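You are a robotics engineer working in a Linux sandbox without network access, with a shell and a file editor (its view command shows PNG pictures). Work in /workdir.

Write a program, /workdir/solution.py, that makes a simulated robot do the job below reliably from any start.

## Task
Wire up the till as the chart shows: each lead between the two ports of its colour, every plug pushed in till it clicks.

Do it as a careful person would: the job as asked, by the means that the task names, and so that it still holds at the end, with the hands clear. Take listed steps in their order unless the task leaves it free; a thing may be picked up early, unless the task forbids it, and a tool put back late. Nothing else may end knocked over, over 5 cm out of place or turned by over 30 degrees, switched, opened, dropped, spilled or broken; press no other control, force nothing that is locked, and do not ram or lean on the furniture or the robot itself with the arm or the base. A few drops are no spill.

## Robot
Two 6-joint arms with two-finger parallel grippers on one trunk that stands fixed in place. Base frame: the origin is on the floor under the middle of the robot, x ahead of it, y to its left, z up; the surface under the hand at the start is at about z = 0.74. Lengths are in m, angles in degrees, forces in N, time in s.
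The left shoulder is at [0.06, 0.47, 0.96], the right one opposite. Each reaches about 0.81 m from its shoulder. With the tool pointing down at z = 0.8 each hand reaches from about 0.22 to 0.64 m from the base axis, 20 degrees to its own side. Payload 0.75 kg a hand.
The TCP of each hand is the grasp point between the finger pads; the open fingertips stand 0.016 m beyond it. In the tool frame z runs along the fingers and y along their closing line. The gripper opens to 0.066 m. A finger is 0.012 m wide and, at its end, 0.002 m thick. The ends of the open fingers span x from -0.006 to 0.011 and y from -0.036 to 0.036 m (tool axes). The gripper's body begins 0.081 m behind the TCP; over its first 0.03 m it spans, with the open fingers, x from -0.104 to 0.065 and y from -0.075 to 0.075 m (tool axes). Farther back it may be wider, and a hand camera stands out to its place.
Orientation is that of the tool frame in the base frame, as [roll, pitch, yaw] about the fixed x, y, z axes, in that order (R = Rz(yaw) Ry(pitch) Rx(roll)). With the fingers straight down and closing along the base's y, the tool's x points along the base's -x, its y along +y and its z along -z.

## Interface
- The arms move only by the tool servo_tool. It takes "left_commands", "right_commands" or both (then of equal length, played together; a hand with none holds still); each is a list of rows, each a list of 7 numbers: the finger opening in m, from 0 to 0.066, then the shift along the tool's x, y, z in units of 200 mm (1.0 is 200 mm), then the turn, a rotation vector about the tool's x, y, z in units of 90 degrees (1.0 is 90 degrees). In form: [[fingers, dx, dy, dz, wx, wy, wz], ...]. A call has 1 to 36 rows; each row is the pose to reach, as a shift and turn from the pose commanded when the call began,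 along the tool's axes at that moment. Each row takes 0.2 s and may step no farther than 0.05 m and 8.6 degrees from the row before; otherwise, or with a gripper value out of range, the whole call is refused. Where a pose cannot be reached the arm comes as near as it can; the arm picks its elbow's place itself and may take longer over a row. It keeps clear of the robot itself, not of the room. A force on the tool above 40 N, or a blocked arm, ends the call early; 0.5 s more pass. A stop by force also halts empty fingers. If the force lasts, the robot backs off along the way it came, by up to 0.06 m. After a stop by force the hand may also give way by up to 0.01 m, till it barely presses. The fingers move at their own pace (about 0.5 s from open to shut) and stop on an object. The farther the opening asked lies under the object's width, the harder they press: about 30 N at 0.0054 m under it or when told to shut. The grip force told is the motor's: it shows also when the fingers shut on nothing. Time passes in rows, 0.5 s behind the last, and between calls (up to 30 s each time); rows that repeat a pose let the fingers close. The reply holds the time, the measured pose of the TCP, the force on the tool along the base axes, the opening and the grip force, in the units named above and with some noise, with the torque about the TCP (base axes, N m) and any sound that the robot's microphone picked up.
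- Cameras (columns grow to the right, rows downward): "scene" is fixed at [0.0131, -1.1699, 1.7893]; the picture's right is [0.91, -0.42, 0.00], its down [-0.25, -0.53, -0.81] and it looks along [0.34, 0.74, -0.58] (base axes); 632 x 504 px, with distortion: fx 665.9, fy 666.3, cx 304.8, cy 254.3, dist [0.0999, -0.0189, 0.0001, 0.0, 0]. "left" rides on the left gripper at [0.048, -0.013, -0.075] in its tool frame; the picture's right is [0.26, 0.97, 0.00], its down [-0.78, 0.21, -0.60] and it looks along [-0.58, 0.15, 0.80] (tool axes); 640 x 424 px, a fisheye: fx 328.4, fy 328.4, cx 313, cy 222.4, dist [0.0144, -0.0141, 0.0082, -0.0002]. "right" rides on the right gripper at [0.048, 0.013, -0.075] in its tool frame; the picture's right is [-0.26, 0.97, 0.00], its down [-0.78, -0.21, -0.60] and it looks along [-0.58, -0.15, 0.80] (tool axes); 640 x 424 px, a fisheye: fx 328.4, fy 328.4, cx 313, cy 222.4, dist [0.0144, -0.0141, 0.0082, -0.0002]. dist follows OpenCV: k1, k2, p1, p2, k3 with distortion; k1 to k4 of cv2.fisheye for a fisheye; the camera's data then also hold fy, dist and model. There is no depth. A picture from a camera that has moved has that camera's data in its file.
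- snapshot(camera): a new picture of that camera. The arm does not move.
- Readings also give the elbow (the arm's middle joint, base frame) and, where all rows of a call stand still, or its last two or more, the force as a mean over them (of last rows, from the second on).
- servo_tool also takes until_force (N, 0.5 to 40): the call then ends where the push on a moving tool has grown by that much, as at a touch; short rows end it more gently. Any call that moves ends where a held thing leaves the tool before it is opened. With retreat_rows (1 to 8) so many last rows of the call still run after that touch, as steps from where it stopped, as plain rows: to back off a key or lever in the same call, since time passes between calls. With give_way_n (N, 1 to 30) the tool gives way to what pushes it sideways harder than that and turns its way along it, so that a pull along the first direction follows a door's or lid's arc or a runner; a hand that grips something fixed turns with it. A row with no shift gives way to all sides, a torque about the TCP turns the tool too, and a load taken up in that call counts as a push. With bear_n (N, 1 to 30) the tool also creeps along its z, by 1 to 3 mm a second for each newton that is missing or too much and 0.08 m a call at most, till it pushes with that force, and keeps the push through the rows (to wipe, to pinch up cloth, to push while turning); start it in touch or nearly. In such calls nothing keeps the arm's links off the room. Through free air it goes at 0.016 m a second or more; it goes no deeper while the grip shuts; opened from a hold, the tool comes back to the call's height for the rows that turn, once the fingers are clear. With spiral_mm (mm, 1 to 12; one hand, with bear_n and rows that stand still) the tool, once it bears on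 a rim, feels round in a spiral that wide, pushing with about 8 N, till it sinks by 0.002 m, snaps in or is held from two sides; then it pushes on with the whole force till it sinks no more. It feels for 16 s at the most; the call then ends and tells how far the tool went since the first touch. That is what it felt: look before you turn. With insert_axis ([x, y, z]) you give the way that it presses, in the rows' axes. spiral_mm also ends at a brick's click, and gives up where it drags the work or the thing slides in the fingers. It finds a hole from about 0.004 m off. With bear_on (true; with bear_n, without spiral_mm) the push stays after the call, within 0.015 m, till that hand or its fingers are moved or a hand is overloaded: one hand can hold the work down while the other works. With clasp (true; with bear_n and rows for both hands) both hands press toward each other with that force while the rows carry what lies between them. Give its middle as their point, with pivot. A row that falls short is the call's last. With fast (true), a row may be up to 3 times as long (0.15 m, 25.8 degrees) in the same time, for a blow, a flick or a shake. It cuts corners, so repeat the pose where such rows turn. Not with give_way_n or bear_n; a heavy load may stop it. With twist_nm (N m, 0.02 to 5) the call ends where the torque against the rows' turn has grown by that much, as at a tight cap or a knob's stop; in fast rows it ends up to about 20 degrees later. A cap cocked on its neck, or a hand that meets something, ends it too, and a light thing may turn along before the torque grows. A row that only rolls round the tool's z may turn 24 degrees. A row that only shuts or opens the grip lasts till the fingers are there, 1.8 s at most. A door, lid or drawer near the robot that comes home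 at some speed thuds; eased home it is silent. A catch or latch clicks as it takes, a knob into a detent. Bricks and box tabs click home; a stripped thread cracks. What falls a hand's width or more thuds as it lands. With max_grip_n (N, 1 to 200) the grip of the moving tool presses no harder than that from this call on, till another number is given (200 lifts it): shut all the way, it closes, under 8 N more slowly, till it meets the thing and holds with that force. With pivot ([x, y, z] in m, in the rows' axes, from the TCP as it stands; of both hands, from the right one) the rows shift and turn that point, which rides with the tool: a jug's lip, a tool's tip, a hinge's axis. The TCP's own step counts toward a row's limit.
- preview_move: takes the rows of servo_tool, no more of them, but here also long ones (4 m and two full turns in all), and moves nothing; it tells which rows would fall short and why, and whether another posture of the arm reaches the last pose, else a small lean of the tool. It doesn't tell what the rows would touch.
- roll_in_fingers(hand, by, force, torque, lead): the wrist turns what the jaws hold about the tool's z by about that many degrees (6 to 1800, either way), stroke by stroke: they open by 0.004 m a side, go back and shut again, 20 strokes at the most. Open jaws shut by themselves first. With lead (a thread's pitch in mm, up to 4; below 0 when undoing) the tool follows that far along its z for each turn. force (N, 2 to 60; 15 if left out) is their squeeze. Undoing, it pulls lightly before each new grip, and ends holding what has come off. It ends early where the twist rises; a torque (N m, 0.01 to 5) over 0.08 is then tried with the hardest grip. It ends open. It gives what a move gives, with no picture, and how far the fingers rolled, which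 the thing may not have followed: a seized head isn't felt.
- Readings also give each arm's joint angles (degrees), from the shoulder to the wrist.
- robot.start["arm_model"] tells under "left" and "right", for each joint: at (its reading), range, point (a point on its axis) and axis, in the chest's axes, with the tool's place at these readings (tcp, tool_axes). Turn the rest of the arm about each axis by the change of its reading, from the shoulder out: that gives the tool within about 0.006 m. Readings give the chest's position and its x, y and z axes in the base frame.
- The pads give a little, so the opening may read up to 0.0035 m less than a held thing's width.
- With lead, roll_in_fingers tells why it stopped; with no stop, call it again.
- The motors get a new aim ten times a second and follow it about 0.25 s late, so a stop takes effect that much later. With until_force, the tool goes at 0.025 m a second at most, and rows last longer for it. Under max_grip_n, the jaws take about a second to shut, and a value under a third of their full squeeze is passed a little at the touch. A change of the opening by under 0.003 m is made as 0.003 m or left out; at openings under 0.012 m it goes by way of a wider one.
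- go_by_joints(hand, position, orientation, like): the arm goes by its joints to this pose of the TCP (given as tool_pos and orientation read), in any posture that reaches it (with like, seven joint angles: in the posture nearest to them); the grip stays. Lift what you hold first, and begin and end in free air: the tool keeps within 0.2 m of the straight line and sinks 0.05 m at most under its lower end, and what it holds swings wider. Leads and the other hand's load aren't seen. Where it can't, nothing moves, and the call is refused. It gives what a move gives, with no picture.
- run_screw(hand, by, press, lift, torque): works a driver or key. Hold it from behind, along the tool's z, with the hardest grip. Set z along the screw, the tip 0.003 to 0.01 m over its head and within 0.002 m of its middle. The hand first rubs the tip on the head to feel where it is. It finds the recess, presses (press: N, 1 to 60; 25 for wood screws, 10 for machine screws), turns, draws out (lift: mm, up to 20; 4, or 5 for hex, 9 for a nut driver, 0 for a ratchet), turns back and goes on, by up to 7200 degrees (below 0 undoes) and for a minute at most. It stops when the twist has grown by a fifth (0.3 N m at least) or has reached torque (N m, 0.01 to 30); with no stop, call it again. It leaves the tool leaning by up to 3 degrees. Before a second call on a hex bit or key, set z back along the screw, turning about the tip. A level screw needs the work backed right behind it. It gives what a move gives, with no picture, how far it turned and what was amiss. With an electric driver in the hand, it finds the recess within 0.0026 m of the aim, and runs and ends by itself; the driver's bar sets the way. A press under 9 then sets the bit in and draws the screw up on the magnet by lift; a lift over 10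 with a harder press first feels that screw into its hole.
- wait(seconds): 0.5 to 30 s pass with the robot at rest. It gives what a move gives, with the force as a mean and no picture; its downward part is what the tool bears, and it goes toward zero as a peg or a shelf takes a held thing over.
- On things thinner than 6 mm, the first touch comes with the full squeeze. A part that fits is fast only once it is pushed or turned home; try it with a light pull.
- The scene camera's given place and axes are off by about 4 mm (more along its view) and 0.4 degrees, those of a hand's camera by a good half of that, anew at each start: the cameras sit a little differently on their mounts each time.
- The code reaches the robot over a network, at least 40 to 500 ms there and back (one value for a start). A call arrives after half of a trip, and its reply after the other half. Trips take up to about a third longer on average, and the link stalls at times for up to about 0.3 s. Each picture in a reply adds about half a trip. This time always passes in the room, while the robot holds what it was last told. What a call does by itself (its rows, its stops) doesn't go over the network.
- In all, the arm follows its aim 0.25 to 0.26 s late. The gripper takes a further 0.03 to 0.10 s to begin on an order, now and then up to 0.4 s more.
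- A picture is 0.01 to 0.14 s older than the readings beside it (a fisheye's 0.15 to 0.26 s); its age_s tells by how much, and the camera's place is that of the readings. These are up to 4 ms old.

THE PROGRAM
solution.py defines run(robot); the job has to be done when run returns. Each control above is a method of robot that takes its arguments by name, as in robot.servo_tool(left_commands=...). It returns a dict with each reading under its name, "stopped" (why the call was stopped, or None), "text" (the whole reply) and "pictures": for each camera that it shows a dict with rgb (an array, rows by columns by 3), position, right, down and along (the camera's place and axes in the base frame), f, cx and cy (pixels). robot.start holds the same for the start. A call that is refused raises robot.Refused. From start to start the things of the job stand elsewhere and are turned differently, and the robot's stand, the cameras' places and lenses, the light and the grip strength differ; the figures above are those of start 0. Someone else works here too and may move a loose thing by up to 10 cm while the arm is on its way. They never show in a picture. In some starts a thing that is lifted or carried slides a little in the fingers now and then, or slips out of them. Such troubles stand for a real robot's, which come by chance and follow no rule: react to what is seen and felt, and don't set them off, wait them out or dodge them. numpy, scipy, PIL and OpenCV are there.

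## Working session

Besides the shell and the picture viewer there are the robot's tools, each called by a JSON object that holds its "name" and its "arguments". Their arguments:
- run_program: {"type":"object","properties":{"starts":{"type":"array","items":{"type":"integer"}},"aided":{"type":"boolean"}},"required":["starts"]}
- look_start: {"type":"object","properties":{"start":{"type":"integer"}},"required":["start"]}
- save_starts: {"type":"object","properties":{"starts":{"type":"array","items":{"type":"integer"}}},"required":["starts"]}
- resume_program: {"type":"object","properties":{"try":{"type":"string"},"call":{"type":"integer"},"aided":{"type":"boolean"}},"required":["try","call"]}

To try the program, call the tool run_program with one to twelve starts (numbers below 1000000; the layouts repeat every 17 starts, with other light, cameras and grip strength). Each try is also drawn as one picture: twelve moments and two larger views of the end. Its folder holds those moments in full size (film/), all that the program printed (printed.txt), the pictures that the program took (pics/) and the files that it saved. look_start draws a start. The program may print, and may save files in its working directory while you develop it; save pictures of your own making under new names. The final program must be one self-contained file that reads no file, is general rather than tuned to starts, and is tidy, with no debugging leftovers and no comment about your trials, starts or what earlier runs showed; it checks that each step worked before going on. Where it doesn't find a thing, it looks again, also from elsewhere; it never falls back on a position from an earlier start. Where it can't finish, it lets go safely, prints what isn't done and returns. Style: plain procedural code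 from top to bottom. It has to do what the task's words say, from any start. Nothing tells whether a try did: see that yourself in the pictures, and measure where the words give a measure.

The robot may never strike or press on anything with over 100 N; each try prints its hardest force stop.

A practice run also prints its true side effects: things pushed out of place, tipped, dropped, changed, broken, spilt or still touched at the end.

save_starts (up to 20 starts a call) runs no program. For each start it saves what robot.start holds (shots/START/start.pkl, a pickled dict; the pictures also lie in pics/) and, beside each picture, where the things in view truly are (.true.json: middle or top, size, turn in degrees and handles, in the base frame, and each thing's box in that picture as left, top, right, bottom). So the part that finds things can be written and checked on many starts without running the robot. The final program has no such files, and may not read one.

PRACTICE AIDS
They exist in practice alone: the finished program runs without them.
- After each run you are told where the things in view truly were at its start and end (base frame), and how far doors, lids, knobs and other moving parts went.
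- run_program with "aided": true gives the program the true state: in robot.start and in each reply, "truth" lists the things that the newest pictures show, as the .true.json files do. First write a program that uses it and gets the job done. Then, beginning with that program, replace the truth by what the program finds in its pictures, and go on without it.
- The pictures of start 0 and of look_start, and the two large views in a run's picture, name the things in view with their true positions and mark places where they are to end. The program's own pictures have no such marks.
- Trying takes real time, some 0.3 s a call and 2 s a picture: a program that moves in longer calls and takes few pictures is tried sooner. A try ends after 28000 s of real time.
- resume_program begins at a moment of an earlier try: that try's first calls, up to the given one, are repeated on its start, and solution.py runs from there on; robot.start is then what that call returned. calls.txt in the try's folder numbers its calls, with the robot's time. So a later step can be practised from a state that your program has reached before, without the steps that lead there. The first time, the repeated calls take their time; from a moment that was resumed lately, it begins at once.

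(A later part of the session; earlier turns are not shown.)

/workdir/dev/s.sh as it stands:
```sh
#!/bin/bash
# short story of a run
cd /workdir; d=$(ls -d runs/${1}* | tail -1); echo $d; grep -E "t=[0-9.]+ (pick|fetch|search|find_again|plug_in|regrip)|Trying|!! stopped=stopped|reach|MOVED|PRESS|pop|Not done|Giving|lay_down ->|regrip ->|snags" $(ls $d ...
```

```bash
cd /workdir; dev/s.sh 079_start34 0 999 190 | head -230
```

```text
runs/079_start34
[26] find_snags -> {'yellow': [(array([0.4951, 0.2936, 0.742 ]), np.float64(0.17771452891913334))]}
[26] pick yellow [454.2 85.3 748.3] [1.5 -1.2 -108. ] left t15 l20 a-4 s8 -> cash drawer 1.6
[38] regrip [-1.7 1. 23.1] tilt 11.3 side False firm True w 0.0163 at [397.6 140.6 747. ] [0. 0. -106.9] left t25 l0 a-4 s4 -> cash drawer 0.0
[51] regrip -> [-6.5 0.9 18. ] tilt 25.4 side False firm True w 0.0161
[51] plug_in left cash drawer yellow room 8
[70] PRESS cash drawer yellow left 4.6(0) 7.8(0) 10.9(0) 13.8(1) [13.8 0.8 1.1] [-0. 2. -1.] 10 => True
[76] pick yellow [409.5 96.3 743. ] [-5.8 6. -105.6] left t25 l10 a-9 s14 -> printer 1.1
  X the yellow plug is not where it was.
[78] pick yellow [414.9 126. 748.5] [1.9 2.2 -107. ] left t25 l10 a-4 s14 -> printer 0.7
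[90] plug_in left printer yellow room 19
[111] PRESS printer yellow left 6.4(0) 9.1(-1) 12.0(-1) [12. 0.8 -0.5] [-0. 4. 1.] 10 => True
[117] pick green [278.9 -11.8 744.7] [1.5 -3.6 115.7] right t25 l0 a-4 s14 -> till 0.0
[128] plug_in right till green room 24
[146] PRESS till green right 4.3(-0) 6.6(-1) 8.5(-0) [8.5 -0.2 -0.4] [1. -5. -2.] 12 => True
[152] pick green [322.1 9. 746.6] [-0.1 1.6 115. ] right t25 l0 a-4 s14 -> scale 0.0
  X the green plug is not where it was.
[154] pick green [325.1 -18.7 744.6] [3.6 -2.1 96.9] right t25 l0 a-9 s14 -> scale 1.8
[164] plug_in right scale green room 29
[184] PRESS scale green right 2.3(-1) 4.0(-1) 6.2(-1) 8.0(-1) [8. 0.5 -1.1] [1. -9. 2.] 7 => True
[190] pick red [389.7 194.4 747.6] [-1.4 0.5 -95.3] left t25 l0 a-4 s14 -> printer 0.0
  X the left hand cannot take the red plug well.
[193] pick red [342.4 197.9 747. ] [0.2 0.3 -96.3] left t25 l0 a-4 s14 -> printer 1.0
[205] plug_in left printer red room 26
[222] PRESS printer red left 4.0(-0) 8.0(-0) [8. 0.8 -0.1] [-1. 5. -1.] 9 => True
[228] pick blue [310.6 -92.8 745.6] [-3. -1.9 89.4] right t35 l0 a-9 s14 -> till 0.5
[241] plug_in right till blue room 9
[267] PRESS till blue right 3.6(-0) 5.3(-2) 5.9(-2) 6.0(-2) 6.4(-2) 6.6(-2) 6.7(-2) 7.1(-3) 9.7(-2) 11.7(-2) [11.7 -0.3 -1.8] [-1. -13. 3.] 11 => True
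[273] pick blue [262.2 -93.3 745.5] [-0.3 -0.6 88.3] left t-20 l10 a-4 s14 -> printer 3.1
[286] regrip [-5. 0.7 12.9] tilt -17.0 side False firm True w 0.0163 at [306.2 -13.2 747. ] [0. 0. 35.6] left t20 l0 a-4 s4 -> printer 0.0
  X the fingers did not shut on the blue lead alone.
[301] pick blue [330.6 30.4 745.6] [-0.7 -0.3 61.7] left t20 l0 a-4 s14 -> printer 0.1
[311] plug_in left printer blue room 20
[336] PRESS printer blue left 3.4(0) 4.7(-0) 7.2(0) 7.6(-0) 8.5(-0) 8.8(-1) 9.2(-1) 10.7(-0) 12.2(-0) 13.5(-1) [13.5 -2.3 -0.8] [0. 9. 1.] 12 => True
[342] pick red [391.8 194. 748.3] [3.5 6.6 -101.1] left t30 l0 REV a-4 s14 -> None 5.0
  X the left fingers do not get down to the table.
[362] search red
[366] pick red [410.7 171.9 746.4] [-0.4 -1.2 -101.4] left t0 l20 a-4 s8 -> None 5.7
  X the left fingers do not get down to the table.
[373] pick red [409.5 171.2 747.4] [-1.3 0.5 -100.1] left t0 l30 a-22 s8 -> None 7.8
 [379] !! stopped=stopped in row 6 (left hand): the force on the tool passed its limit at 46 N (the readings are from after the stop); the commanded pose is now the measured one heard=None [
  X the left arm was held up.
[381] pick red [417.4 168.2 747.5] [-0.2 0.5 -98.7] left t-20 l30 a3 s8 -> None 8.5
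  X the fingers did not shut on the red lead alone.
[394] fetch red
 [409] !! stopped=None heard=pop []
  X the red lead had to be moved first.
[410] pick red [407.2 249.8 747.1] [2.9 -1.5 -47.3] left t10 l0 a-22 s8 -> None 6.4
[429] lay_down -> ['red [318.6 -2. 751.1] [-19.9 3.2 -34.7]']
[429] pick red [318.6 -2. 751.1] [-19.9 3.2 -34.7] right t20 l0 a-9 s14 -> till 1.0
[447] lay_down -> ['red [334.6 -77. 750. ] [0.7 -7.8 -61.6]']
[447] pick red [334.6 -77. 750. ] [0.7 -7.8 -61.6] right t25 l0 a-4 s14 -> till 0.0
[457] plug_in right till red room 12
[476] PRESS till red right 5.1(-0) 8.8(-1) 11.9(-1) [11.9 0.5 -0.5] [-12. -16. -2.] 6 => True
```

```bash
cd /workdir; cat src/a_head.py src/c_motion.py
```

```text
"""Wire up the till: each of the four leads goes between the two ports of its colour."""
import itertools

import cv2
import numpy as np
from scipy import ndimage
from scipy.optimize import least_squares
from scipy.sparse.csgraph import dijkstra
from scipy.spatial.distance import cdist
from scipy.spatial.transform import Rotation

HANDS = ("left", "right")
COLOURS = ("yellow", "red", "blue", "green")
TABLE_Z = 0.74
PORT_Z = 0.7853
RAD = np.pi / 180

# A plug's frame lies in the middle of its body: x toward the tip, y across its wide side.
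BODY = {"yellow": (0.015, 0.0085, 0.0065), "red": (0.015, 0.0065, 0.0065),
        "blue": (0.015, 0.0085, 0.0065), "green": (0.015, 0.0105, 0.0065)}
TIP = {"yellow": 0.013, "red": 0.010, "blue": 0.009, "green": 0.009}
ROUNDING = 0.0023
BOOT = (0.010, 0.0046, 0.003)  # length, radius at the body, radius at the cord
BY_BOOT = -0.022  # where along a plug the fingers take it by its boot
BY_CORD = -0.045  # and by its cord, to leave its body free for the other hand
PEEK = 0.045  # the opening at which the camera sees well between the fingers
CORD_WIDTHS = (0.0008, 0.011)  # between what openings the fingers hold a cord
CORD_END = np.array([-0.035, 0, 0])  # where the cord begins to bend behind a plug
LOOP = 0.28  # how far the loop of a loose lead lies behind its plugs

# A port's frame lies in the middle of its coloured plate: x into the device, z up.
PLATE = (0.01485, 0.01085, 0.0036)  # half width, half height, corner radius
HOLE = {"yellow": (0.0073, 0.0054, 0.0002), "red": (0.0038, 0.0039, 0.0037),
        "blue": (0.0073, 0.0037, 0.0002), "green": (0.0084, 0.0038, 0.0002)}

# The devices from left to right, as on the chart. Ports: how far left of the middle of the face they lie.
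# Boxes: from and to behind the face, half width, top. Push: how many newtons the device takes without sliding.
DEVICES = {"cash drawer": {"ports": {"yellow": -0.085}, "push": 16, "boxes": [(0, 0.285, 0.125, 0.83)]},
           "printer": {"ports": {"yellow": 0.05, "red": 0.0, "blue": -0.05}, "push": 8.5,
                       "boxes": [(0, 0.18, 0.08, 0.825), (0.032, 0.15, 0.066, 0.865)]},
           "till": {"ports": {"blue": 0.07, "red": 0.0, "green": -0.07}, "push": 16,
                    "boxes": [(0, 0.2, 0.12, 0.822), (0.115, 0.2, 0.12, 1.0)]},
           "scale": {"ports": {"green": 0.055}, "push": 12, "boxes": [(0, 0.2, 0.105, 0.836)]}}
DECK = (0.174, 0.838)  # front edge and top of the deck that carries the arms

WOOD = np.array([130.0, 104.0, 72.0])
HUE = {"yellow": (41, 66, 0.55), "red": (-18, 13, 0.42),  # from, to, least saturation
       "blue": (197, 240, 0.42), "green": (110, 165, 0.36)}
TINT = {"yellow": (0, 1, -1.2), "red": (1, -1.15, 0), "blue": (-0.5, -0.5, 1), "green": (-1, 1, 0)}

# By how much each joint reads beyond its aim after turning up, and after turning down.
LAG = np.array([[-0.14, -0.55, -0.42, -0.04, -0.05, -0.1], [0.14, 1.55, 0.4, 0.04, 0.22, 0.1]]) * RAD
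STIFFNESS = np.array([170, 200, 370, 75, 160, 20])  # N m per radian
JOINT_RANGE = np.array([[-170, -100, 28, -110, 10, -168], [170, 67, 170, 110, 122, 168]])

PAD = np.array([0.003, 0.0, 0.012])  # the spot between the fingertips that holds a plug, in the tool's frame
FINGER_EDGE = np.array([[-0.031, 0.0076, -0.06], [0, 0, 0.016]])  # the far edge of a shut finger, as the camera sees it
MARGIN = 5  # pixels beside a finger's edge that are not trusted
# Points on the outside of the gripper's rail, far block, camera and wrist, in the tool's frame.
GRIPPER = np.array([*itertools.product((-0.024, 0, 0.022), np.linspace(-0.075, 0.075, 11), (-0.08, -0.1)),
                    *itertools.product((-0.104, -0.08, -0.055), (-0.023, 0, 0.023), (-0.098, -0.138)),
                    *itertools.product((0.04, 0.065), (-0.025, 0, 0.025), (-0.068, -0.09)),
                    *itertools.product((-0.03, 0.03), (-0.03, 0.03), (-0.13, -0.17, -0.21))])
# The same for a finger, its y counted from its pad, beginning with the four corners of its tip.
FINGER = np.array([(x, y, 0.016 - t) for t in (0, 0.008, 0.016, 0.024, 0.033, 0.042, 0.052, 0.063, 0.075)
                   for y in (0, min(0.002 + 0.42 * t, 0.028))
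                   for x in np.linspace(-min(0.002 + 0.42 * t, 0.029), min(0.008 + 0.35 * t, 0.029), 5 if y and t else 2)])
WIGGLE = np.tile([2.2, 5.5, -2.2, -5.5], 8) * RAD  # rolling the hand to and fro, row by row
WIDE_WIGGLE = np.tile([4.5, 9, 1.8, -4.5, -9, -1.8], 5) * RAD
FINE_WIGGLE = np.tile([1.0, 2.5, -1.0, -2.5], 8) * RAD
DETOURS = ((0, 0), (0, 0.025), (0.4, 0.025), (0, 0.06), (0.6, 0.06), (1, 0.11), (1, 0.17))  # share inward, metres up
SIDE = {"left": 1, "right": -1}
ORDER = ("yellow", "green", "red", "blue")

# Where the left hand looks from (x, y, z, heading, tilt); the right hand's posts are their mirror images.
POSTS = [(0.28, 0.03, 0.96, 0, -10), (0.31, 0.02, 0.88, -10, 20), (0.33, -0.02, 0.93, 60, 0),
         (0.33, 0.28, 0.93, -60, 0), (0.31, 0.28, 0.88, 10, 20), (0.28, 0.25, 0.96, 0, -10),
         (0.3, 0.15, 0.9, 0, 25), (0.3, 0.36, 0.92, 20, 10), (0.26, 0.15, 0.93, 30, -20), (0.33, 0.14, 0.9, -30, 0)]
# Where the tip is aimed across a port, try after try.
AIM_OFFSETS = [(0, 0), (0, 0), (0, 0.0012), (0, -0.0012), (0.0012, 0), (-0.0012, 0), (0, 0.0022), (0, -0.0022)]

ARM = {}
FACES = {}  # each device's face, as a frame like that of a port
PORTS = [{"device": name, "colour": colour, "offset": offset, "wired": False, "lost": False, "tries": 0}
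         for name, device in DEVICES.items() for colour, offset in device["ports"].items()]
LOOSE = {colour: [] for colour in COLOURS}  # the plugs on the table, the latest seen first
CELL = 0.002
GRID = np.stack(np.meshgrid(np.arange(0.1, 0.7, CELL), np.arange(-0.6, 0.6, CELL), TABLE_Z + 0.002, indexing="ij"), -1)[:, :, 0]
CORDS = np.zeros(GRID.shape[:2], int)  # for each cell of the table: 0, or the number of the colour lying there
SNAGS = {colour: [] for colour in COLOURS}  # where a cord runs in under a device, and how much of it is free
MISSES = []  # grips that have failed, with the pose of the plug
RESTS = []  # where plugs have been laid down
HEARD = []


# ---------------------------------------------------------------- geometry

def rot_x(a):
    c, s = np.cos(a), np.sin(a)
    return np.array([[1, 0, 0], [0, c, -s], [0, s, c]])


def rot_y(a):
    c, s = np.cos(a), np.sin(a)
    return np.array([[c, 0, s], [0, 1, 0], [-s, 0, c]])


def rot_z(a):
    c, s = np.cos(a), np.sin(a)
    return np.array([[c, -s, 0], [s, c, 0], [0, 0, 1]])


def frame(place=(0, 0, 0), turn=np.eye(3)):
    pose = np.eye(4)
    pose[:3, :3], pose[:3, 3] = turn, place
    return pose


def twist_frame(twist):
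    return frame(twist[:3], cv2.Rodrigues(np.array(twist[3:], float))[0])


def frame_twist(pose):
    return np.r_[pose[:3, 3], Rotation.from_matrix(pose[:3, :3]).as_rotvec()]


def inverse(pose):
    return frame(-pose[:3, 3] @ pose[:3, :3], pose[:3, :3].T)


def shifted(pose, shift):
    """The pose moved along the base axes."""
    return frame(pose[:3, 3] + shift, pose[:3, :3])


def apply(pose, points):
    return points @ pose[:3, :3].T + pose[:3, 3]


def heading(pose):
    return np.arctan2(pose[1, 0], pose[0, 0])


def gap(a, b):
    return np.linalg.norm(a[:3, 3] - b[:3, 3])


def unit(v):
    return v / (np.linalg.norm(v, axis=-1, keepdims=True) + 1e-12)


# ---------------------------------------------------------------- the arms' kinematics

def read_pose(reply, hand):
    turn = Rotation.from_euler("xyz", reply[hand + "_orientation"], degrees=True)
    return frame(reply[hand + "_tool_pos"], turn.as_matrix())


def camera_pose(picture):
    u, _, v = np.linalg.svd(np.array([picture["right"], picture["down"], picture["along"]]).T)
    return frame(picture["position"], u @ v)


def set_up_arm(start, hand):
    model = start["arm_model"][hand]
    shoulder, elbow, wrist = np.array(model["point"])[[1, 3, 5]]
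    upper = elbow - shoulder
    arm = ARM[hand] = {
        "sign": np.sign(model["axis"][0][2]),
        "shoulder": shoulder + start["chest position"],
        "upper": np.linalg.norm(upper),
        "fore": np.linalg.norm(wrist - elbow),
        "tool": np.linalg.norm(model["tcp"] - wrist),
        "crank": np.arctan2(np.hypot(*upper[:2]), upper[2]) - model["at"][1] * RAD,
        "errors": np.zeros(17),
        "gain": wood_gain(start["pictures"][hand]["rgb"]),
        "opening": 0.066,
        "width": 0.066,
        "load": None,
        "aim": read_pose(start, hand),
        "way": np.ones(6)}
    arm["mount"] = inverse(arm["aim"]) @ camera_pose(start["pictures"][hand])
    arm["joints"] = joints_for(hand, arm["aim"])


def pose_for(hand, q):
    arm = ARM[hand]
    s, turn = arm["sign"], rot_z(arm["sign"] * q[0])
    place = arm["shoulder"] + (turn @ rot_y(q[1] + arm["crank"]))[:, 2] * arm["upper"]
    turn = turn @ rot_y(q[1] + q[2])
    place = place + turn[:, 2] * arm["fore"]
    turn = turn @ rot_z(s * q[3]) @ rot_y(q[4]) @ rot_z(s * q[5])
    return frame(place + turn[:, 2] * arm["tool"], turn)


def joints_for(hand, pose):
    """Joint angles with the elbow up; beyond its reach the arm is stretched toward the pose."""
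    arm = ARM[hand]
    s, a, b = arm["sign"], arm["upper"], arm["fore"]
    wrist = pose[:3, 3] - pose[:3, 2] * arm["tool"] - arm["shoulder"]
    waist = np.arctan2(wrist[1], wrist[0])
    bend = np.arccos(np.clip((wrist @ wrist - a * a - b * b) / (2 * a * b), -1, 1))
    lean = np.arctan2(np.hypot(*wrist[:2]), wrist[2]) - np.arctan2(b * np.sin(bend), a + b * np.cos(bend))
    m = (rot_z(waist) @ rot_y(lean + bend)).T @ pose[:3, :3]
    return np.array([s * waist, lean - arm["crank"], bend + arm["crank"], s * np.arctan2(m[1, 2], m[0, 2]),
                     np.arccos(np.clip(m[2, 2], -1, 1)), s * np.arctan2(m[2, 1], -m[2, 0])])


def base_error(hand, errors):
    shoulder = frame(ARM[hand]["shoulder"])
    return shoulder @ twist_frame(np.r_[errors[12:], 0]) @ inverse(shoulder)


def true_tool(hand, q=None, errors=None):
    """Where the tool really is at these readings. The errors: 6 joint offsets, 6 of the camera's mount, 5 of the base."""
    q = ARM[hand]["joints"] if q is None else q
    errors = ARM[hand]["errors"] if errors is None else errors
    return base_error(hand, errors) @ pose_for(hand, q + errors[:6])


def true_camera(hand, q, errors=None):
    errors = ARM[hand]["errors"] if errors is None else errors
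    return true_tool(hand, q, errors) @ ARM[hand]["mount"] @ twist_frame(errors[6:12])


def jacobian(hand, point):
    """How a point in the tool's frame moves with each joint."""
    q = ARM[hand]["joints"]
    return np.array([apply(true_tool(hand, q + d), point) - apply(true_tool(hand), point) for d in np.eye(6) * 1e-5]).T / 1e-5


def readings_for(hand, pose):
    """What the joints read when the tool really is at this pose."""
    errors = ARM[hand]["errors"]
    return joints_for(hand, inverse(base_error(hand, errors)) @ pose) - errors[:6]


# ---------------------------------------------------------------- moving

def tool_turn(yaw, tilt, lean=0.0):
    """The fingers point down and by the tilt toward the heading; the camera looks that way from behind them."""
    return rot_z(yaw) @ rot_x(lean) @ rot_y(np.pi - tilt)


def backed(pose, distance):
    return pose @ frame((0, 0, -distance))


def joint_room(q):
    """By how many degrees the joints stay within their working range; below zero they do not."""
    return min((q / RAD - JOINT_RANGE[0]).min(), (JOINT_RANGE[1] - q / RAD).min())


def between(a, b, step, turn):
    """Poses along the straight way from a to b, b included."""
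    way = frame_twist(inverse(a) @ b)
    count = int(max(1, np.ceil(np.linalg.norm(way[:3]) / step), np.ceil(np.linalg.norm(way[3:]) / turn)))
    return [a @ twist_frame(way * k / count) for k in range(1, count + 1)]


def swing(a, b):
    """Readings along the way on which every joint turns evenly."""
    count = int(np.ceil(abs((b - a) * [1.3, 1.3, 1, 0.8, 0.8, 0.7]).max() / (4 * RAD))) + 1
    return [a + (b - a) * k / count for k in range(1, count + 1)]


def listen(reply):
    HEARD.append(str(reply.get("heard", "")))
    return reply


def trailing(arm, q):
    """By how much the joints read beyond their aims at this posture; the shoulder's share grows with the reach."""
    reach = arm["upper"] * np.sin(q[1] + arm["crank"]) + arm["fore"] * np.sin(q[1] + q[2])
    return np.where(arm["way"] > 0, *LAG) * [1, reach / 0.43, 1, 1, 1, 1]


def send(robot, hand, aims, **options):
    """Gives the motors these aims one after the other, in as many rows and calls as that takes."""
    arm = ARM[hand]
    aims = [pose for a, b in zip([arm["aim"]] + aims, aims) for pose in between(a, b, 0.047, 8 * RAD)]
    for first in range(0, len(aims), 36):
        part = aims[first:first + 36]
        ways = [frame_twist(inverse(arm["aim"]) @ aim) for aim in part]
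        rows = [[float(v) for v in (arm["opening"], *way[:3] / 0.2, *way[3:] / (np.pi / 2))] for way in ways]
        reply = listen(robot.servo_tool(**{hand + "_commands": rows}, **options))
        arm["joints"], arm["width"] = joints_for(hand, read_pose(reply, hand)), reply[hand + "_gripper_width"]
        arm["force"] = np.array(reply.get(hand + "_mean force", reply[hand + "_ft_force"]))
        if "the measured one" in reply["text"]:
            arm["aim"] = read_pose(reply, hand)
        elif reply["stopped"] or "out of reach" in reply["text"]:
            arm["aim"] = pose_for(hand, arm["joints"] - trailing(arm, arm["joints"]))
        else:
            arm["aim"] = part[-1]
            continue
        raise RuntimeError(f"the {hand} arm was held up")


def follow(robot, hand, path):
    """Takes the joints through these readings. Each joint trails its aim by its friction, so the aim runs ahead."""
    arm = ARM[hand]
    aim, last, turned, aims = joints_for(hand, arm["aim"]), arm["joints"], arm["joints"], []
    for q in path:
        moves = abs(q - last) > 0.03 * RAD
        turned = np.where(moves & (np.sign(q - last) != arm["way"]), last, turned)
        arm["way"] = np.where(moves, np.sign(q - last), arm["way"])
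        aim = np.where(moves, q - trailing(arm, q), aim)
        last = np.where(moves, q, last)
        aims.append(pose_for(hand, aim))
    send(robot, hand, aims + aims[-1:] * 2)
    # A joint that has just slid some way tells where its aim really is.
    slid = (arm["joints"] - turned) * arm["way"] > 0.3 * RAD
    arm["aim"] = pose_for(hand, np.where(slid, arm["joints"] - trailing(arm, arm["joints"]), aim))


def go_straight(robot, hand, *poses, step=0.02):
    stops = [true_tool(hand), *poses]
    follow(robot, hand, [readings_for(hand, pose) for a, b in zip(stops, stops[1:]) for pose in between(a, b, step, 6 * RAD)])


def step_aim(robot, hand, step, rows=3):
    send(robot, hand, [pose_for(hand, joints_for(hand, ARM[hand]["aim"]) + step)] * rows)


def nudge(robot, hand, pose):
    """A small step: the aim moves by what is missing, and through most of the play of a joint that has to turn back."""
    arm = ARM[hand]
    step = readings_for(hand, pose) - arm["joints"]
    back = (step * arm["way"] < 0) & (abs(step) > np.array([0.08, 0.1, 0.12, 0.6, 0.4, 0.6]) * RAD)
    arm["way"] = np.where(back, -arm["way"], arm["way"])
    step_aim(robot, hand, step + 0.7 * back * arm["way"] * (LAG[1] - LAG[0]))


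def ease_off(robot, hand):
    """Takes the push off the tool without moving it."""
    arm = ARM[hand]
    send(robot, hand, [pose_for(hand, arm["joints"] - trailing(arm, arm["joints"]))] * 2)


def set_down(robot, hand, pose):
    """From just above this pose, lowers the tool to it or till it meets the table."""
    arm = ARM[hand]
    touching = min(arm["force"][2] + 4.5, 13)
    for _ in range(3):
        if gap(true_tool(hand), pose) > 0.012:
            raise RuntimeError(f"the {hand} fingers do not get down to the table")
        if arm["force"][2] > touching or abs(apply(inverse(pose), true_tool(hand)[:3, 3]) / [0.002, 0.0015, 0.001]).max() < 1:
            break
        nudge(robot, hand, pose)
    if arm["force"][2] > touching + 1:
        ease_off(robot, hand)


def set_fingers(robot, hand, opening):
    ARM[hand]["opening"] = opening
    send(robot, hand, [ARM[hand]["aim"]] * 5)


def look(robot, hand):
    return make_view(hand, listen(robot.snapshot(camera=hand))["pictures"][hand])
```

```bash
cd /workdir; cat src/b_vision.py
```

```text
# ---------------------------------------------------------------- pictures

def wood_gain(rgb):
    """Gains for red, green and blue that give the table top its usual colour, where it is neither shaded nor washed out."""
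    hue, sat, value = cv2.split(cv2.cvtColor(np.float32(rgb) / 255, cv2.COLOR_RGB2HSV))
    brown = (hue > 22) & (hue < 44) & (sat > 0.18) & (sat < 0.62)
    wood = np.float32(rgb[brown & (value > 0.65 * np.percentile(value * brown, 90)) & (value < 0.95)])
    return WOOD / WOOD[1] / np.median(wood / wood[:, 1:2], axis=0) if len(wood) > 2000 else np.ones(3)


def fisheye(lens, angle):
    k, a2 = lens["dist"], angle * angle
    return 1 + a2 * (k[0] + a2 * (k[1] + a2 * (k[2] + a2 * k[3])))


def to_rays(lens, pixels):
    flat = (pixels - [lens["cx"], lens["cy"]]) / [lens["f"], lens["fy"]]
    angle = radius = np.linalg.norm(flat, axis=-1, keepdims=True)
    for _ in range(4):
        angle = radius / fisheye(lens, angle)
    return np.concatenate([unit(flat) * np.sin(angle), np.cos(angle)], axis=-1)


def to_pixels(lens, points):
    angle = np.arccos(np.clip(unit(points)[..., 2:], -1, 1))
    return unit(points[..., :2]) * angle * fisheye(lens, angle) * [lens["f"], lens["fy"]] + [lens["cx"], lens["cy"]]


def sample(image, pixels, outside=0.0):
    return ndimage.map_coordinates(np.float32(image), [pixels[..., 1], pixels[..., 0]], order=1, cval=outside)


def outline(image, mask, colour):
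    """Points on the rim of a colour's patches, to a fraction of a pixel, with their outward directions."""
    rows, cols = np.nonzero(mask & ~ndimage.binary_erosion(mask, border_value=1))
    down, right = np.gradient(cv2.GaussianBlur(np.float32(mask), (0, 0), 1.2))
    out = -np.c_[right[rows, cols], down[rows, cols]]
    keep = np.linalg.norm(out, axis=1) > 0.08
    points, out = np.c_[cols, rows][keep].astype(float), unit(out[keep])
    tint = cv2.GaussianBlur(image @ np.float32(TINT[colour]), (0, 0), 0.6)
    steps = np.linspace(-3, 3, 13)
    for _ in range(2):
        across = sample(tint, points[:, None] + steps[:, None] * out[:, None])
        low = across[:, -3:].mean(axis=1)
        rise = np.maximum(across[:, :3].mean(axis=1) - low, 1e-3)
        share = np.clip((across - low[:, None]) / rise[:, None], -0.1, 1.1)
        move = 0.5 * (share.sum(axis=1) - share[:, 0] / 2 - share[:, -1] / 2) - 3
        points = points + np.clip(move, -2, 2)[:, None] * out
    keep = (rise > 10) & (abs(move) < 0.7) & (points > 4).all(axis=1) & (points < np.array(mask.shape[::-1]) - 5).all(axis=1)
    return points[keep], out[keep]


def make_view(hand, picture):
    arm = ARM[hand]
    lens = {key: picture[key] for key in ("f", "fy", "cx", "cy", "dist")}
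    image = np.float32(picture["rgb"] * arm["gain"])
    hue, sat, value = cv2.split(cv2.cvtColor(cv2.GaussianBlur(image, (0, 0), 0.7) / 255, cv2.COLOR_RGB2HSV))
    fading = np.where(value > 0.93, 0.85, 1)  # near white, colours turn pale and wood turns yellowish
    view = {"hand": hand, "lens": lens, "mask": {}, "edges": {}, "sat": sat, "value": value,
            "wood": (hue > 20) & (hue < np.where((fading < 1) & (sat < 0.44), 60, 46)) & (sat > 0.28 * fading) & (value > 0.12),
            "joints": joints_for(hand, camera_pose(picture) @ inverse(arm["mount"]))}
    for colour, (first, last, least) in HUE.items():
        strength = sat * value * (((hue - first) % 360 < last - first) & (sat > least * fading))
        mask = strength > np.maximum(0.07, 0.4 * cv2.dilate(strength, np.ones((11, 11))))
        points, out = outline(image, mask, colour)
        rays = to_rays(lens, points)
        view["mask"][colour] = mask
        view["edges"][colour] = rays, unit(to_rays(lens, points + out) - rays)
    coloured = np.any(list(view["mask"].values()), axis=0)
    view["covered"] = {colour: ndimage.binary_dilation(coloured & ~mask, iterations=2) & ~mask for colour, mask in view["mask"].items()}
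    view["camera"] = true_camera(hand, view["joints"])
    return view


# ---------------------------------------------------------------- fitting plugs and ports to outlines

def box_distance(points, half, rounding):
    over = abs(points) - np.array(half) + rounding
    return np.linalg.norm(np.maximum(over, 0), axis=-1) + np.minimum(over.max(axis=-1), 0) - rounding


def plug_distance(colour, points):
    behind = -points[..., 0] - BODY[colour][0]
    cone = np.hypot(points[..., 1], points[..., 2]) - BOOT[1] + (BOOT[1] - BOOT[2]) * behind / BOOT[0]
    boot = np.maximum(cone, np.maximum(behind - BOOT[0], -behind - 0.002))
    return np.minimum(box_distance(points, BODY[colour], ROUNDING), boot)


def slope(distance, points):
    return unit(np.stack([distance(points + d) - distance(points - d) for d in np.eye(points.shape[1]) * 2e-4], axis=1))


def plug_rim(colour, eye, rays):
    """For each ray: by how much it misses the plug, where it comes nearest, and the outward direction there."""
    depth, span = -rays @ eye, 0.03
    for count in (21, 7, 7):
        trials = depth[:, None] + np.linspace(-span, span, count)
        miss = plug_distance(colour, eye + trials[..., None] * rays[:, None])
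        depth, span = trials[np.arange(len(rays)), miss.argmin(axis=1)], 2 * span / (count - 1)
    points = eye + depth[:, None] * rays
    out = slope(lambda p: plug_distance(colour, p), points)
    out = unit(out - rays * np.sum(out * rays, axis=1, keepdims=True))
    on_plug = points[:, 0] > 0.002 - BODY[colour][0] - BOOT[0]
    return np.where(on_plug, miss.min(axis=1) + 0.0008 * depth, 1.0), points, out


def plate_distance(colour, points):
    return np.maximum(box_distance(points, PLATE[:2], PLATE[2]), -box_distance(points, HOLE[colour][:2], HOLE[colour][2]))


def plate_rim(colour, eye, rays):
    depth = -eye[0] / np.maximum(rays[:, 0], 1e-3)
    points = eye + depth[:, None] * rays
    flat = np.c_[np.zeros(len(rays)), slope(lambda p: plate_distance(colour, p), points[:, 1:])]
    out = unit(np.cross(np.cross([1, 0, 0], flat), rays))
    lean = np.sum(out * flat, axis=1)
    return plate_distance(colour, points[:, 1:]) * abs(lean) - 0.0009 * depth, points, out * np.sign(lean)[:, None]


def fit(view, colour, rim, guess, spread, gates=(6, 4, 3, 2, 1.5, 1.5), start=None):
    """Moves a pose till its shape lies on the colour's outline. The spread tells how far (m) and by how
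    many degrees it may be off the guess, along its own axes. Gives the pose and the length of rim matched (m)."""
    rays, outs = view["edges"][colour]
    pose = guess if start is None else start
    toward = apply(inverse(view["camera"]), pose[:3, 3])
    near = (np.linalg.norm(np.cross(rays, toward), axis=1) < 0.036) & (rays @ toward > 0)
    rays, outs = rays[near], outs[near]
    pixel = np.linalg.norm(toward) / view["lens"]["f"]
    firmness = 1 / (np.array(spread) * [1, 1, 1, RAD, RAD, RAD]) ** 2
    if len(rays) < 12:
        return pose, 0.0
    for gate in gates:
        camera = inverse(pose) @ view["camera"]
        miss, points, out = rim(colour, camera[:3, 3], rays @ camera[:3, :3].T)
        agrees = np.sum(out * (outs @ camera[:3, :3].T), axis=1) > 0.7
        weight = agrees * np.clip(1 - (miss / pixel / gate) ** 2, 0, 1) ** 2
        rows = np.c_[out, np.cross(points, out)]
        weighted = rows.T * weight / (0.8 * pixel) ** 2
        off = frame_twist(inverse(guess) @ pose)
        pose = pose @ twist_frame(np.linalg.solve(weighted @ rows + np.diag(firmness), weighted @ miss - firmness * off))
    return pose, np.sum(weight > 0.2) * pixel


def plug_points(colour):
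    """Points whose hulls make up a plug's body and its boot."""
    corners = np.array(np.meshgrid([-1, 1], [-1, 1], [-1, 1])).reshape(3, -1).T
    body = (corners[:, None] * (np.array(BODY[colour]) - 0.002 * (1 - np.eye(3)))).reshape(-1, 3)
    ring = np.array([[0, np.cos(a), np.sin(a)] for a in np.arange(8) * np.pi / 4])
    back = np.array([-BODY[colour][0], 0, 0])
    return body, np.vstack([back + ring * BOOT[1], back - [BOOT[0], 0, 0] + ring * BOOT[2]])


def lying_plug(colour, x, y, yaw, on_side):
    return frame([x, y, TABLE_Z + BODY[colour][1 if on_side else 2]], rot_z(yaw) @ rot_x(on_side * np.pi / 2))


def draw_hull(shape, pixels):
    canvas = np.zeros(shape, np.uint8)
    cv2.fillConvexPoly(canvas, cv2.convexHull(np.int32(np.round(pixels * 8))), 1, shift=3)
    return canvas


def match_plug(view, colour, spot, free):
    """The likeliest poses of a plug lying near a spot on the table, by matching its silhouette to the free mask."""
    eye, step = view["camera"][:3, 3], 0.001
    along = unit(spot - eye)
    right = unit(np.cross(along, view["camera"][:3, 1]))
    axes = np.array([right, np.cross(along, right)])
    grid = (np.stack(np.meshgrid(np.arange(101), np.arange(101)), axis=-1) - 50) * step
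    patch = sample(np.maximum(free, 0.4 * view["covered"][colour]), to_pixels(view["lens"], apply(inverse(view["camera"]), spot + grid @ axes)))
    found = []
    for on_side in (False, True)[:1 + (colour != "red")]:
        for yaw in np.arange(0, 360, 12) * RAD:
            pose = lying_plug(colour, *spot[:2], yaw, on_side)
            ways = [apply(pose, part) - eye for part in plug_points(colour)]
            body, boot = [draw_hull((71, 71), (w * ((spot - eye) @ along / (w @ along))[:, None]) @ axes.T / step + 35) for w in ways]
            whole = body | boot
            pattern = np.float32(whole) + 1.5 * (whole - body) - 0.8 * (cv2.dilate(whole, np.ones((7, 7))) - whole)
            _, score, _, best = cv2.minMaxLoc(cv2.matchTemplate(patch, np.float32(pattern), cv2.TM_CCORR))
            way = spot + (np.array(best) - 15) * step @ axes - eye
            place = eye + way * (spot[2] - eye[2]) / way[2]
            found.append((score / pattern.clip(0).sum(), on_side, lying_plug(colour, *place[:2], yaw, on_side)))
    return sorted(found, key=lambda f: -f[0])


def plug_look(view, colour, pose):
    """How well a plug at this pose explains the picture: the share of its body and of its boot in its colour,
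    and its silhouette. What another lead covers is left out of the count, up to a part."""
    mask, covered = view["mask"][colour], view["covered"][colour]
    local = inverse(view["camera"]) @ pose
    body, boot = [draw_hull(mask.shape, to_pixels(view["lens"], apply(local, part))) > 0 for part in plug_points(colour)]
    shares = [mask[part].sum() / max((part & ~covered).sum(), 0.6 * part.sum(), 1) for part in (body, boot & ~body)]
    return shares[0], shares[1] if (boot & ~body).any() else 1.0, body | boot


def find_plugs(view, colour, rough=False):
    """The plugs of a colour that lie on the table, each as a dict with its pose. Rough: the camera's pose is still in doubt."""
    bridged = cv2.morphologyEx(np.uint8(view["mask"][colour]), cv2.MORPH_CLOSE, cv2.getStructuringElement(cv2.MORPH_ELLIPSE, (21, 21)))
    free = view["mask"][colour] | (bridged > 0) & view["covered"][colour]
    eye, turn = view["camera"][:3, 3], view["camera"][:3, :3]
    thickness = cv2.distanceTransform(np.uint8(free), cv2.DIST_L2, 5)
    rows, cols = np.nonzero((thickness > 2.5) & (thickness >= cv2.dilate(thickness, np.ones((7, 7)))))
    rays = to_rays(view["lens"], np.c_[cols, rows].astype(float)) @ turn.T
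    depth = (TABLE_Z + 0.0065 - eye[2]) / np.minimum(rays[:, 2], -1e-3)
    spots, radius = eye + rays * depth[:, None], thickness[rows, cols] * depth / view["lens"]["f"]
    likely = (radius > 0.0042) & (radius < 0.017) & (depth < 0.5) & (rays[:, 2] < -0.3) & (spots[:, 0] < 0.72)
    spread = (0.02, 0.02, 0.02, 4, 4, 20) if rough else (0.01, 0.01, 0.002, 4, 3, 20)
    plugs, tried = [], []
    for i in sorted(np.nonzero(likely)[0], key=lambda i: -radius[i]):
        if not free[rows[i], cols[i]] or any(np.linalg.norm(spots[i] - t) < 0.012 for t in tried):
            continue
        tried.append(spots[i])
        matches, fits = match_plug(view, colour, spots[i], free), []
        for score, on_side, guess in matches:
            if score < max(0.5, matches[0][0] - 0.12) or len(fits) == 4:
                break
            if any(on_side == f["on_side"] and guess[:3, 0] @ f["pose"][:3, 0] > 0.8 for f in fits):
                continue
            order = [0, 2, 1, 3, 5, 4] if on_side else range(6)
            pose, rim = fit(view, colour, plug_rim, guess, np.array(spread)[order])
            body, boot, shape = plug_look(view, colour, pose)
            shown = 1 - min(0.35, (view["covered"][colour] & shape).sum() / max(shape.sum(), 1))
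            off = abs(pose[2, 3] - guess[2, 3]) / spread[2]
            fits.append({"colour": colour, "pose": pose, "on_side": on_side, "rim": rim, "filled": body, "shown": shown, "shape": shape,
                         "merit": rim / 0.11 + body + 0.5 * boot - 0.02 * off ** 2 - 0.04 * on_side})
        best = max(fits, key=lambda f: f["merit"], default=None)
        if best and min(best["rim"] / 0.045, best["filled"] / 0.7, free[best["shape"]].mean() / 0.6) > best["shown"]:
            shape = best.pop("shape")
            free &= ~shape
            around = ndimage.binary_dilation(shape, iterations=6) & ~ndimage.binary_dilation(shape, iterations=2)
            if (view["wood"] | view["covered"][colour])[around].mean() > 0.35:
                plugs.append(best)
    return plugs


def find_ports(view, colour, rough=False):
    """The poses of the empty ports of a colour that are wholly in sight."""
    eye, turn = view["camera"][:3, 3], view["camera"][:3, :3]
    labels, _ = ndimage.label(view["mask"][colour])
    ports = []
    for label, box in enumerate(ndimage.find_objects(labels), 1):
        patch = labels[box] == label
        if not 80 < patch.sum() < 12000:
            continue
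        pixels = np.argwhere(patch)[:, ::-1] + [box[1].start, box[0].start]
        hull = cv2.convexHull(np.int32(pixels))
        area = cv2.contourArea(hull) + cv2.arcLength(hull, True) / 2
        ray = turn @ to_rays(view["lens"], pixels.mean(axis=0))
        if patch.sum() < 0.5 * area or ray[0] < 0.2:
            continue
        fits = []
        for yaw in (0, -25 * RAD, 25 * RAD):
            facing = max(ray @ rot_z(yaw)[:, 0], 0.1)
            place = eye + ray * view["lens"]["f"] * np.sqrt(4 * PLATE[0] * PLATE[1] * facing / area)
            if abs(place[2] - PORT_Z) > 0.06 or not 0.3 < place[0] < 0.75:
                continue
            if not rough:
                place = eye + ray * (PORT_Z - eye[2]) / ray[2] if ray[2] < -0.25 else place
            spread = (0.03, 0.03, 0.03, 4, 4, 15) if rough else (0.02, 0.02, 0.002, 0.3, 0.3, 15)
            pose, rim = fit(view, colour, plate_rim, frame(place, rot_z(yaw)), spread, (8, 5, 3, 2, 1.5, 1.5))
            whole = (cv2.arcLength(hull, True) + 2 * np.sqrt(np.pi * max(area - patch.sum(), 0))) * gap(pose, view["camera"]) / view["lens"]["f"]
            fits.append((rim / whole, pose))
        share, pose = max(fits, key=lambda f: f[0], default=(0, None))
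        if share > 0.55 and abs(pose[2, 3] - PORT_Z) < (0.04 if rough else 0.008) and plate_look(view, colour, pose):
            ports.append(pose)
    return ports


def plate_look(view, colour, pose):
    """Whether the picture shows this colour all over the plate, faintly at most in its hole, and not around it."""
    grid = np.array(np.meshgrid(np.linspace(-0.018, 0.018, 25), np.linspace(-0.014, 0.014, 21))).reshape(2, -1).T
    pixels = to_pixels(view["lens"], apply(inverse(view["camera"]) @ pose, np.c_[np.zeros(len(grid)), grid]))
    seen = sample(view["mask"][colour], pixels)
    strength = seen * sample(view["sat"] * view["value"], pixels)
    distance, hole = plate_distance(colour, grid), box_distance(grid, HOLE[colour][:2], HOLE[colour][2]) < -0.0015
    plate, around = distance < -0.0015, (distance > 0.0015) & ~hole
    return seen[plate].mean() > 0.88 and strength[hole].mean() < 0.65 * strength[plate].mean() and seen[around].mean() < 0.25


# ---------------------------------------------------------------- calibration

def group_sightings(views, rough):
    """Gathers what the views show into landmarks: (height, [(view, place in its camera's frame), ...])."""
    marks = []
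    for view in views:
        view["camera"] = true_camera(view["hand"], view["joints"])
        for colour in COLOURS:
            sights = [("port", PORT_Z, pose) for pose in find_ports(view, colour, rough)]
            sights += [("plug", TABLE_Z + BODY[colour][1 if p["on_side"] else 2], p["pose"])
                       for p in find_plugs(view, colour, rough) if p["filled"] > 0.88 and p["rim"] > 0.07]
            for kind, height, pose in sights:
                sight = (view, apply(inverse(view["camera"]), pose[:3, 3]))
                marks.append({"kind": (kind, colour), "height": height, "sights": [sight]})
    return marks


def mark_place(mark):
    return np.median([apply(true_camera(view["hand"], view["joints"]), local) for view, local in mark["sights"]], axis=0)


def merge_marks(marks, reach):
    """Joins sightings of one kind from different views, the nearest first."""
    marks = [dict(mark, place=mark_place(mark)) for mark in marks]
    while True:
        pairs = [(np.linalg.norm(a["place"] - b["place"]) / reach[a["kind"][0]], i, j)
                 for i, a in enumerate(marks) for j, b in enumerate(marks[:i])
                 if a["kind"] == b["kind"] and not any(u is v for u, _ in a["sights"] for v, _ in b["sights"])]
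        if not pairs or min(pairs)[0] > 1:
            return marks
        _, i, j = min(pairs)
        other = marks.pop(i)
        marks[j]["sights"] = marks[j]["sights"] + other["sights"]
        marks[j]["place"] = mark_place(marks[j])


def adjust(views, marks):
    """Finds the arms' errors that make all sightings of each landmark agree."""
    spread = np.r_[np.array([1, 0.7, 0.7, 3, 2, 3]) * RAD, [0.0012] * 3, [0.2 * RAD] * 3, [0.003] * 3, [0.4 * RAD] * 2]
    sights = [(k, next(i for i, v in enumerate(views) if v is view), local)
              for k, mark in enumerate(marks) for view, local in mark["sights"]]
    which, where, local = (np.array(column) for column in zip(*sights))
    heights = np.array([mark["height"] for mark in marks])
    sure = np.array([0.0005 if mark["kind"][0] == "port" else 0.001 for mark in marks])
    ranges = np.linalg.norm(local, axis=1, keepdims=True)
    ways = local / ranges

    def misfit(x):
        errors = dict(zip(HANDS, x.reshape(2, -1) * spread))
        cameras = np.array([true_camera(v["hand"], v["joints"], errors[v["hand"]]) for v in views])[where]
        places = np.einsum("nij,nj->ni", cameras[:, :3, :3], local) + cameras[:, :3, 3]
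        along = np.einsum("nij,nj->ni", cameras[:, :3, :3], ways)
        outer = along[:, :, None] * along[:, None, :]
        root = (np.eye(3) - outer) / (0.0003 + 0.0015 * ranges[..., None]) + outer / (0.15 * ranges[..., None] ** 2)
        info, pull = np.zeros((len(marks), 3, 3)), np.zeros((len(marks), 3))
        info[:, 2, 2], pull[:, 2] = 1 / sure ** 2, heights / sure ** 2
        np.add.at(info, which, root @ root)
        np.add.at(pull, which, np.einsum("nij,nj->ni", root @ root, places))
        best = np.linalg.solve(info, pull[..., None])[..., 0]
        return np.r_[np.einsum("nij,nj->ni", root, places - best[which]).ravel(), (best[:, 2] - heights) / sure, x]

    x = np.concatenate([ARM[hand]["errors"] / spread for hand in HANDS])
    for loss in ("soft_l1", "cauchy"):
        x = least_squares(misfit, x, loss=loss, f_scale=2.0, max_nfev=25).x
    for hand, errors in zip(HANDS, x.reshape(2, -1) * spread):
        ARM[hand]["errors"] = errors


def calibrate(views):
    """Works out the arms' errors from the plugs and ports in the views. Gives the landmarks."""
    sightings = group_sightings(views, True)
    adjust(views, sightings)
    adjust(views, merge_marks(sightings, {"port": 0.05, "plug": 0.015}))
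    adjust(views, merge_marks(sightings, {"port": 0.03, "plug": 0.012}))
    marks = merge_marks(group_sightings(views, False), {"port": 0.02, "plug": 0.008})
    adjust(views, marks)
    for view in views:
        view["camera"] = true_camera(view["hand"], view["joints"])
    return marks
```

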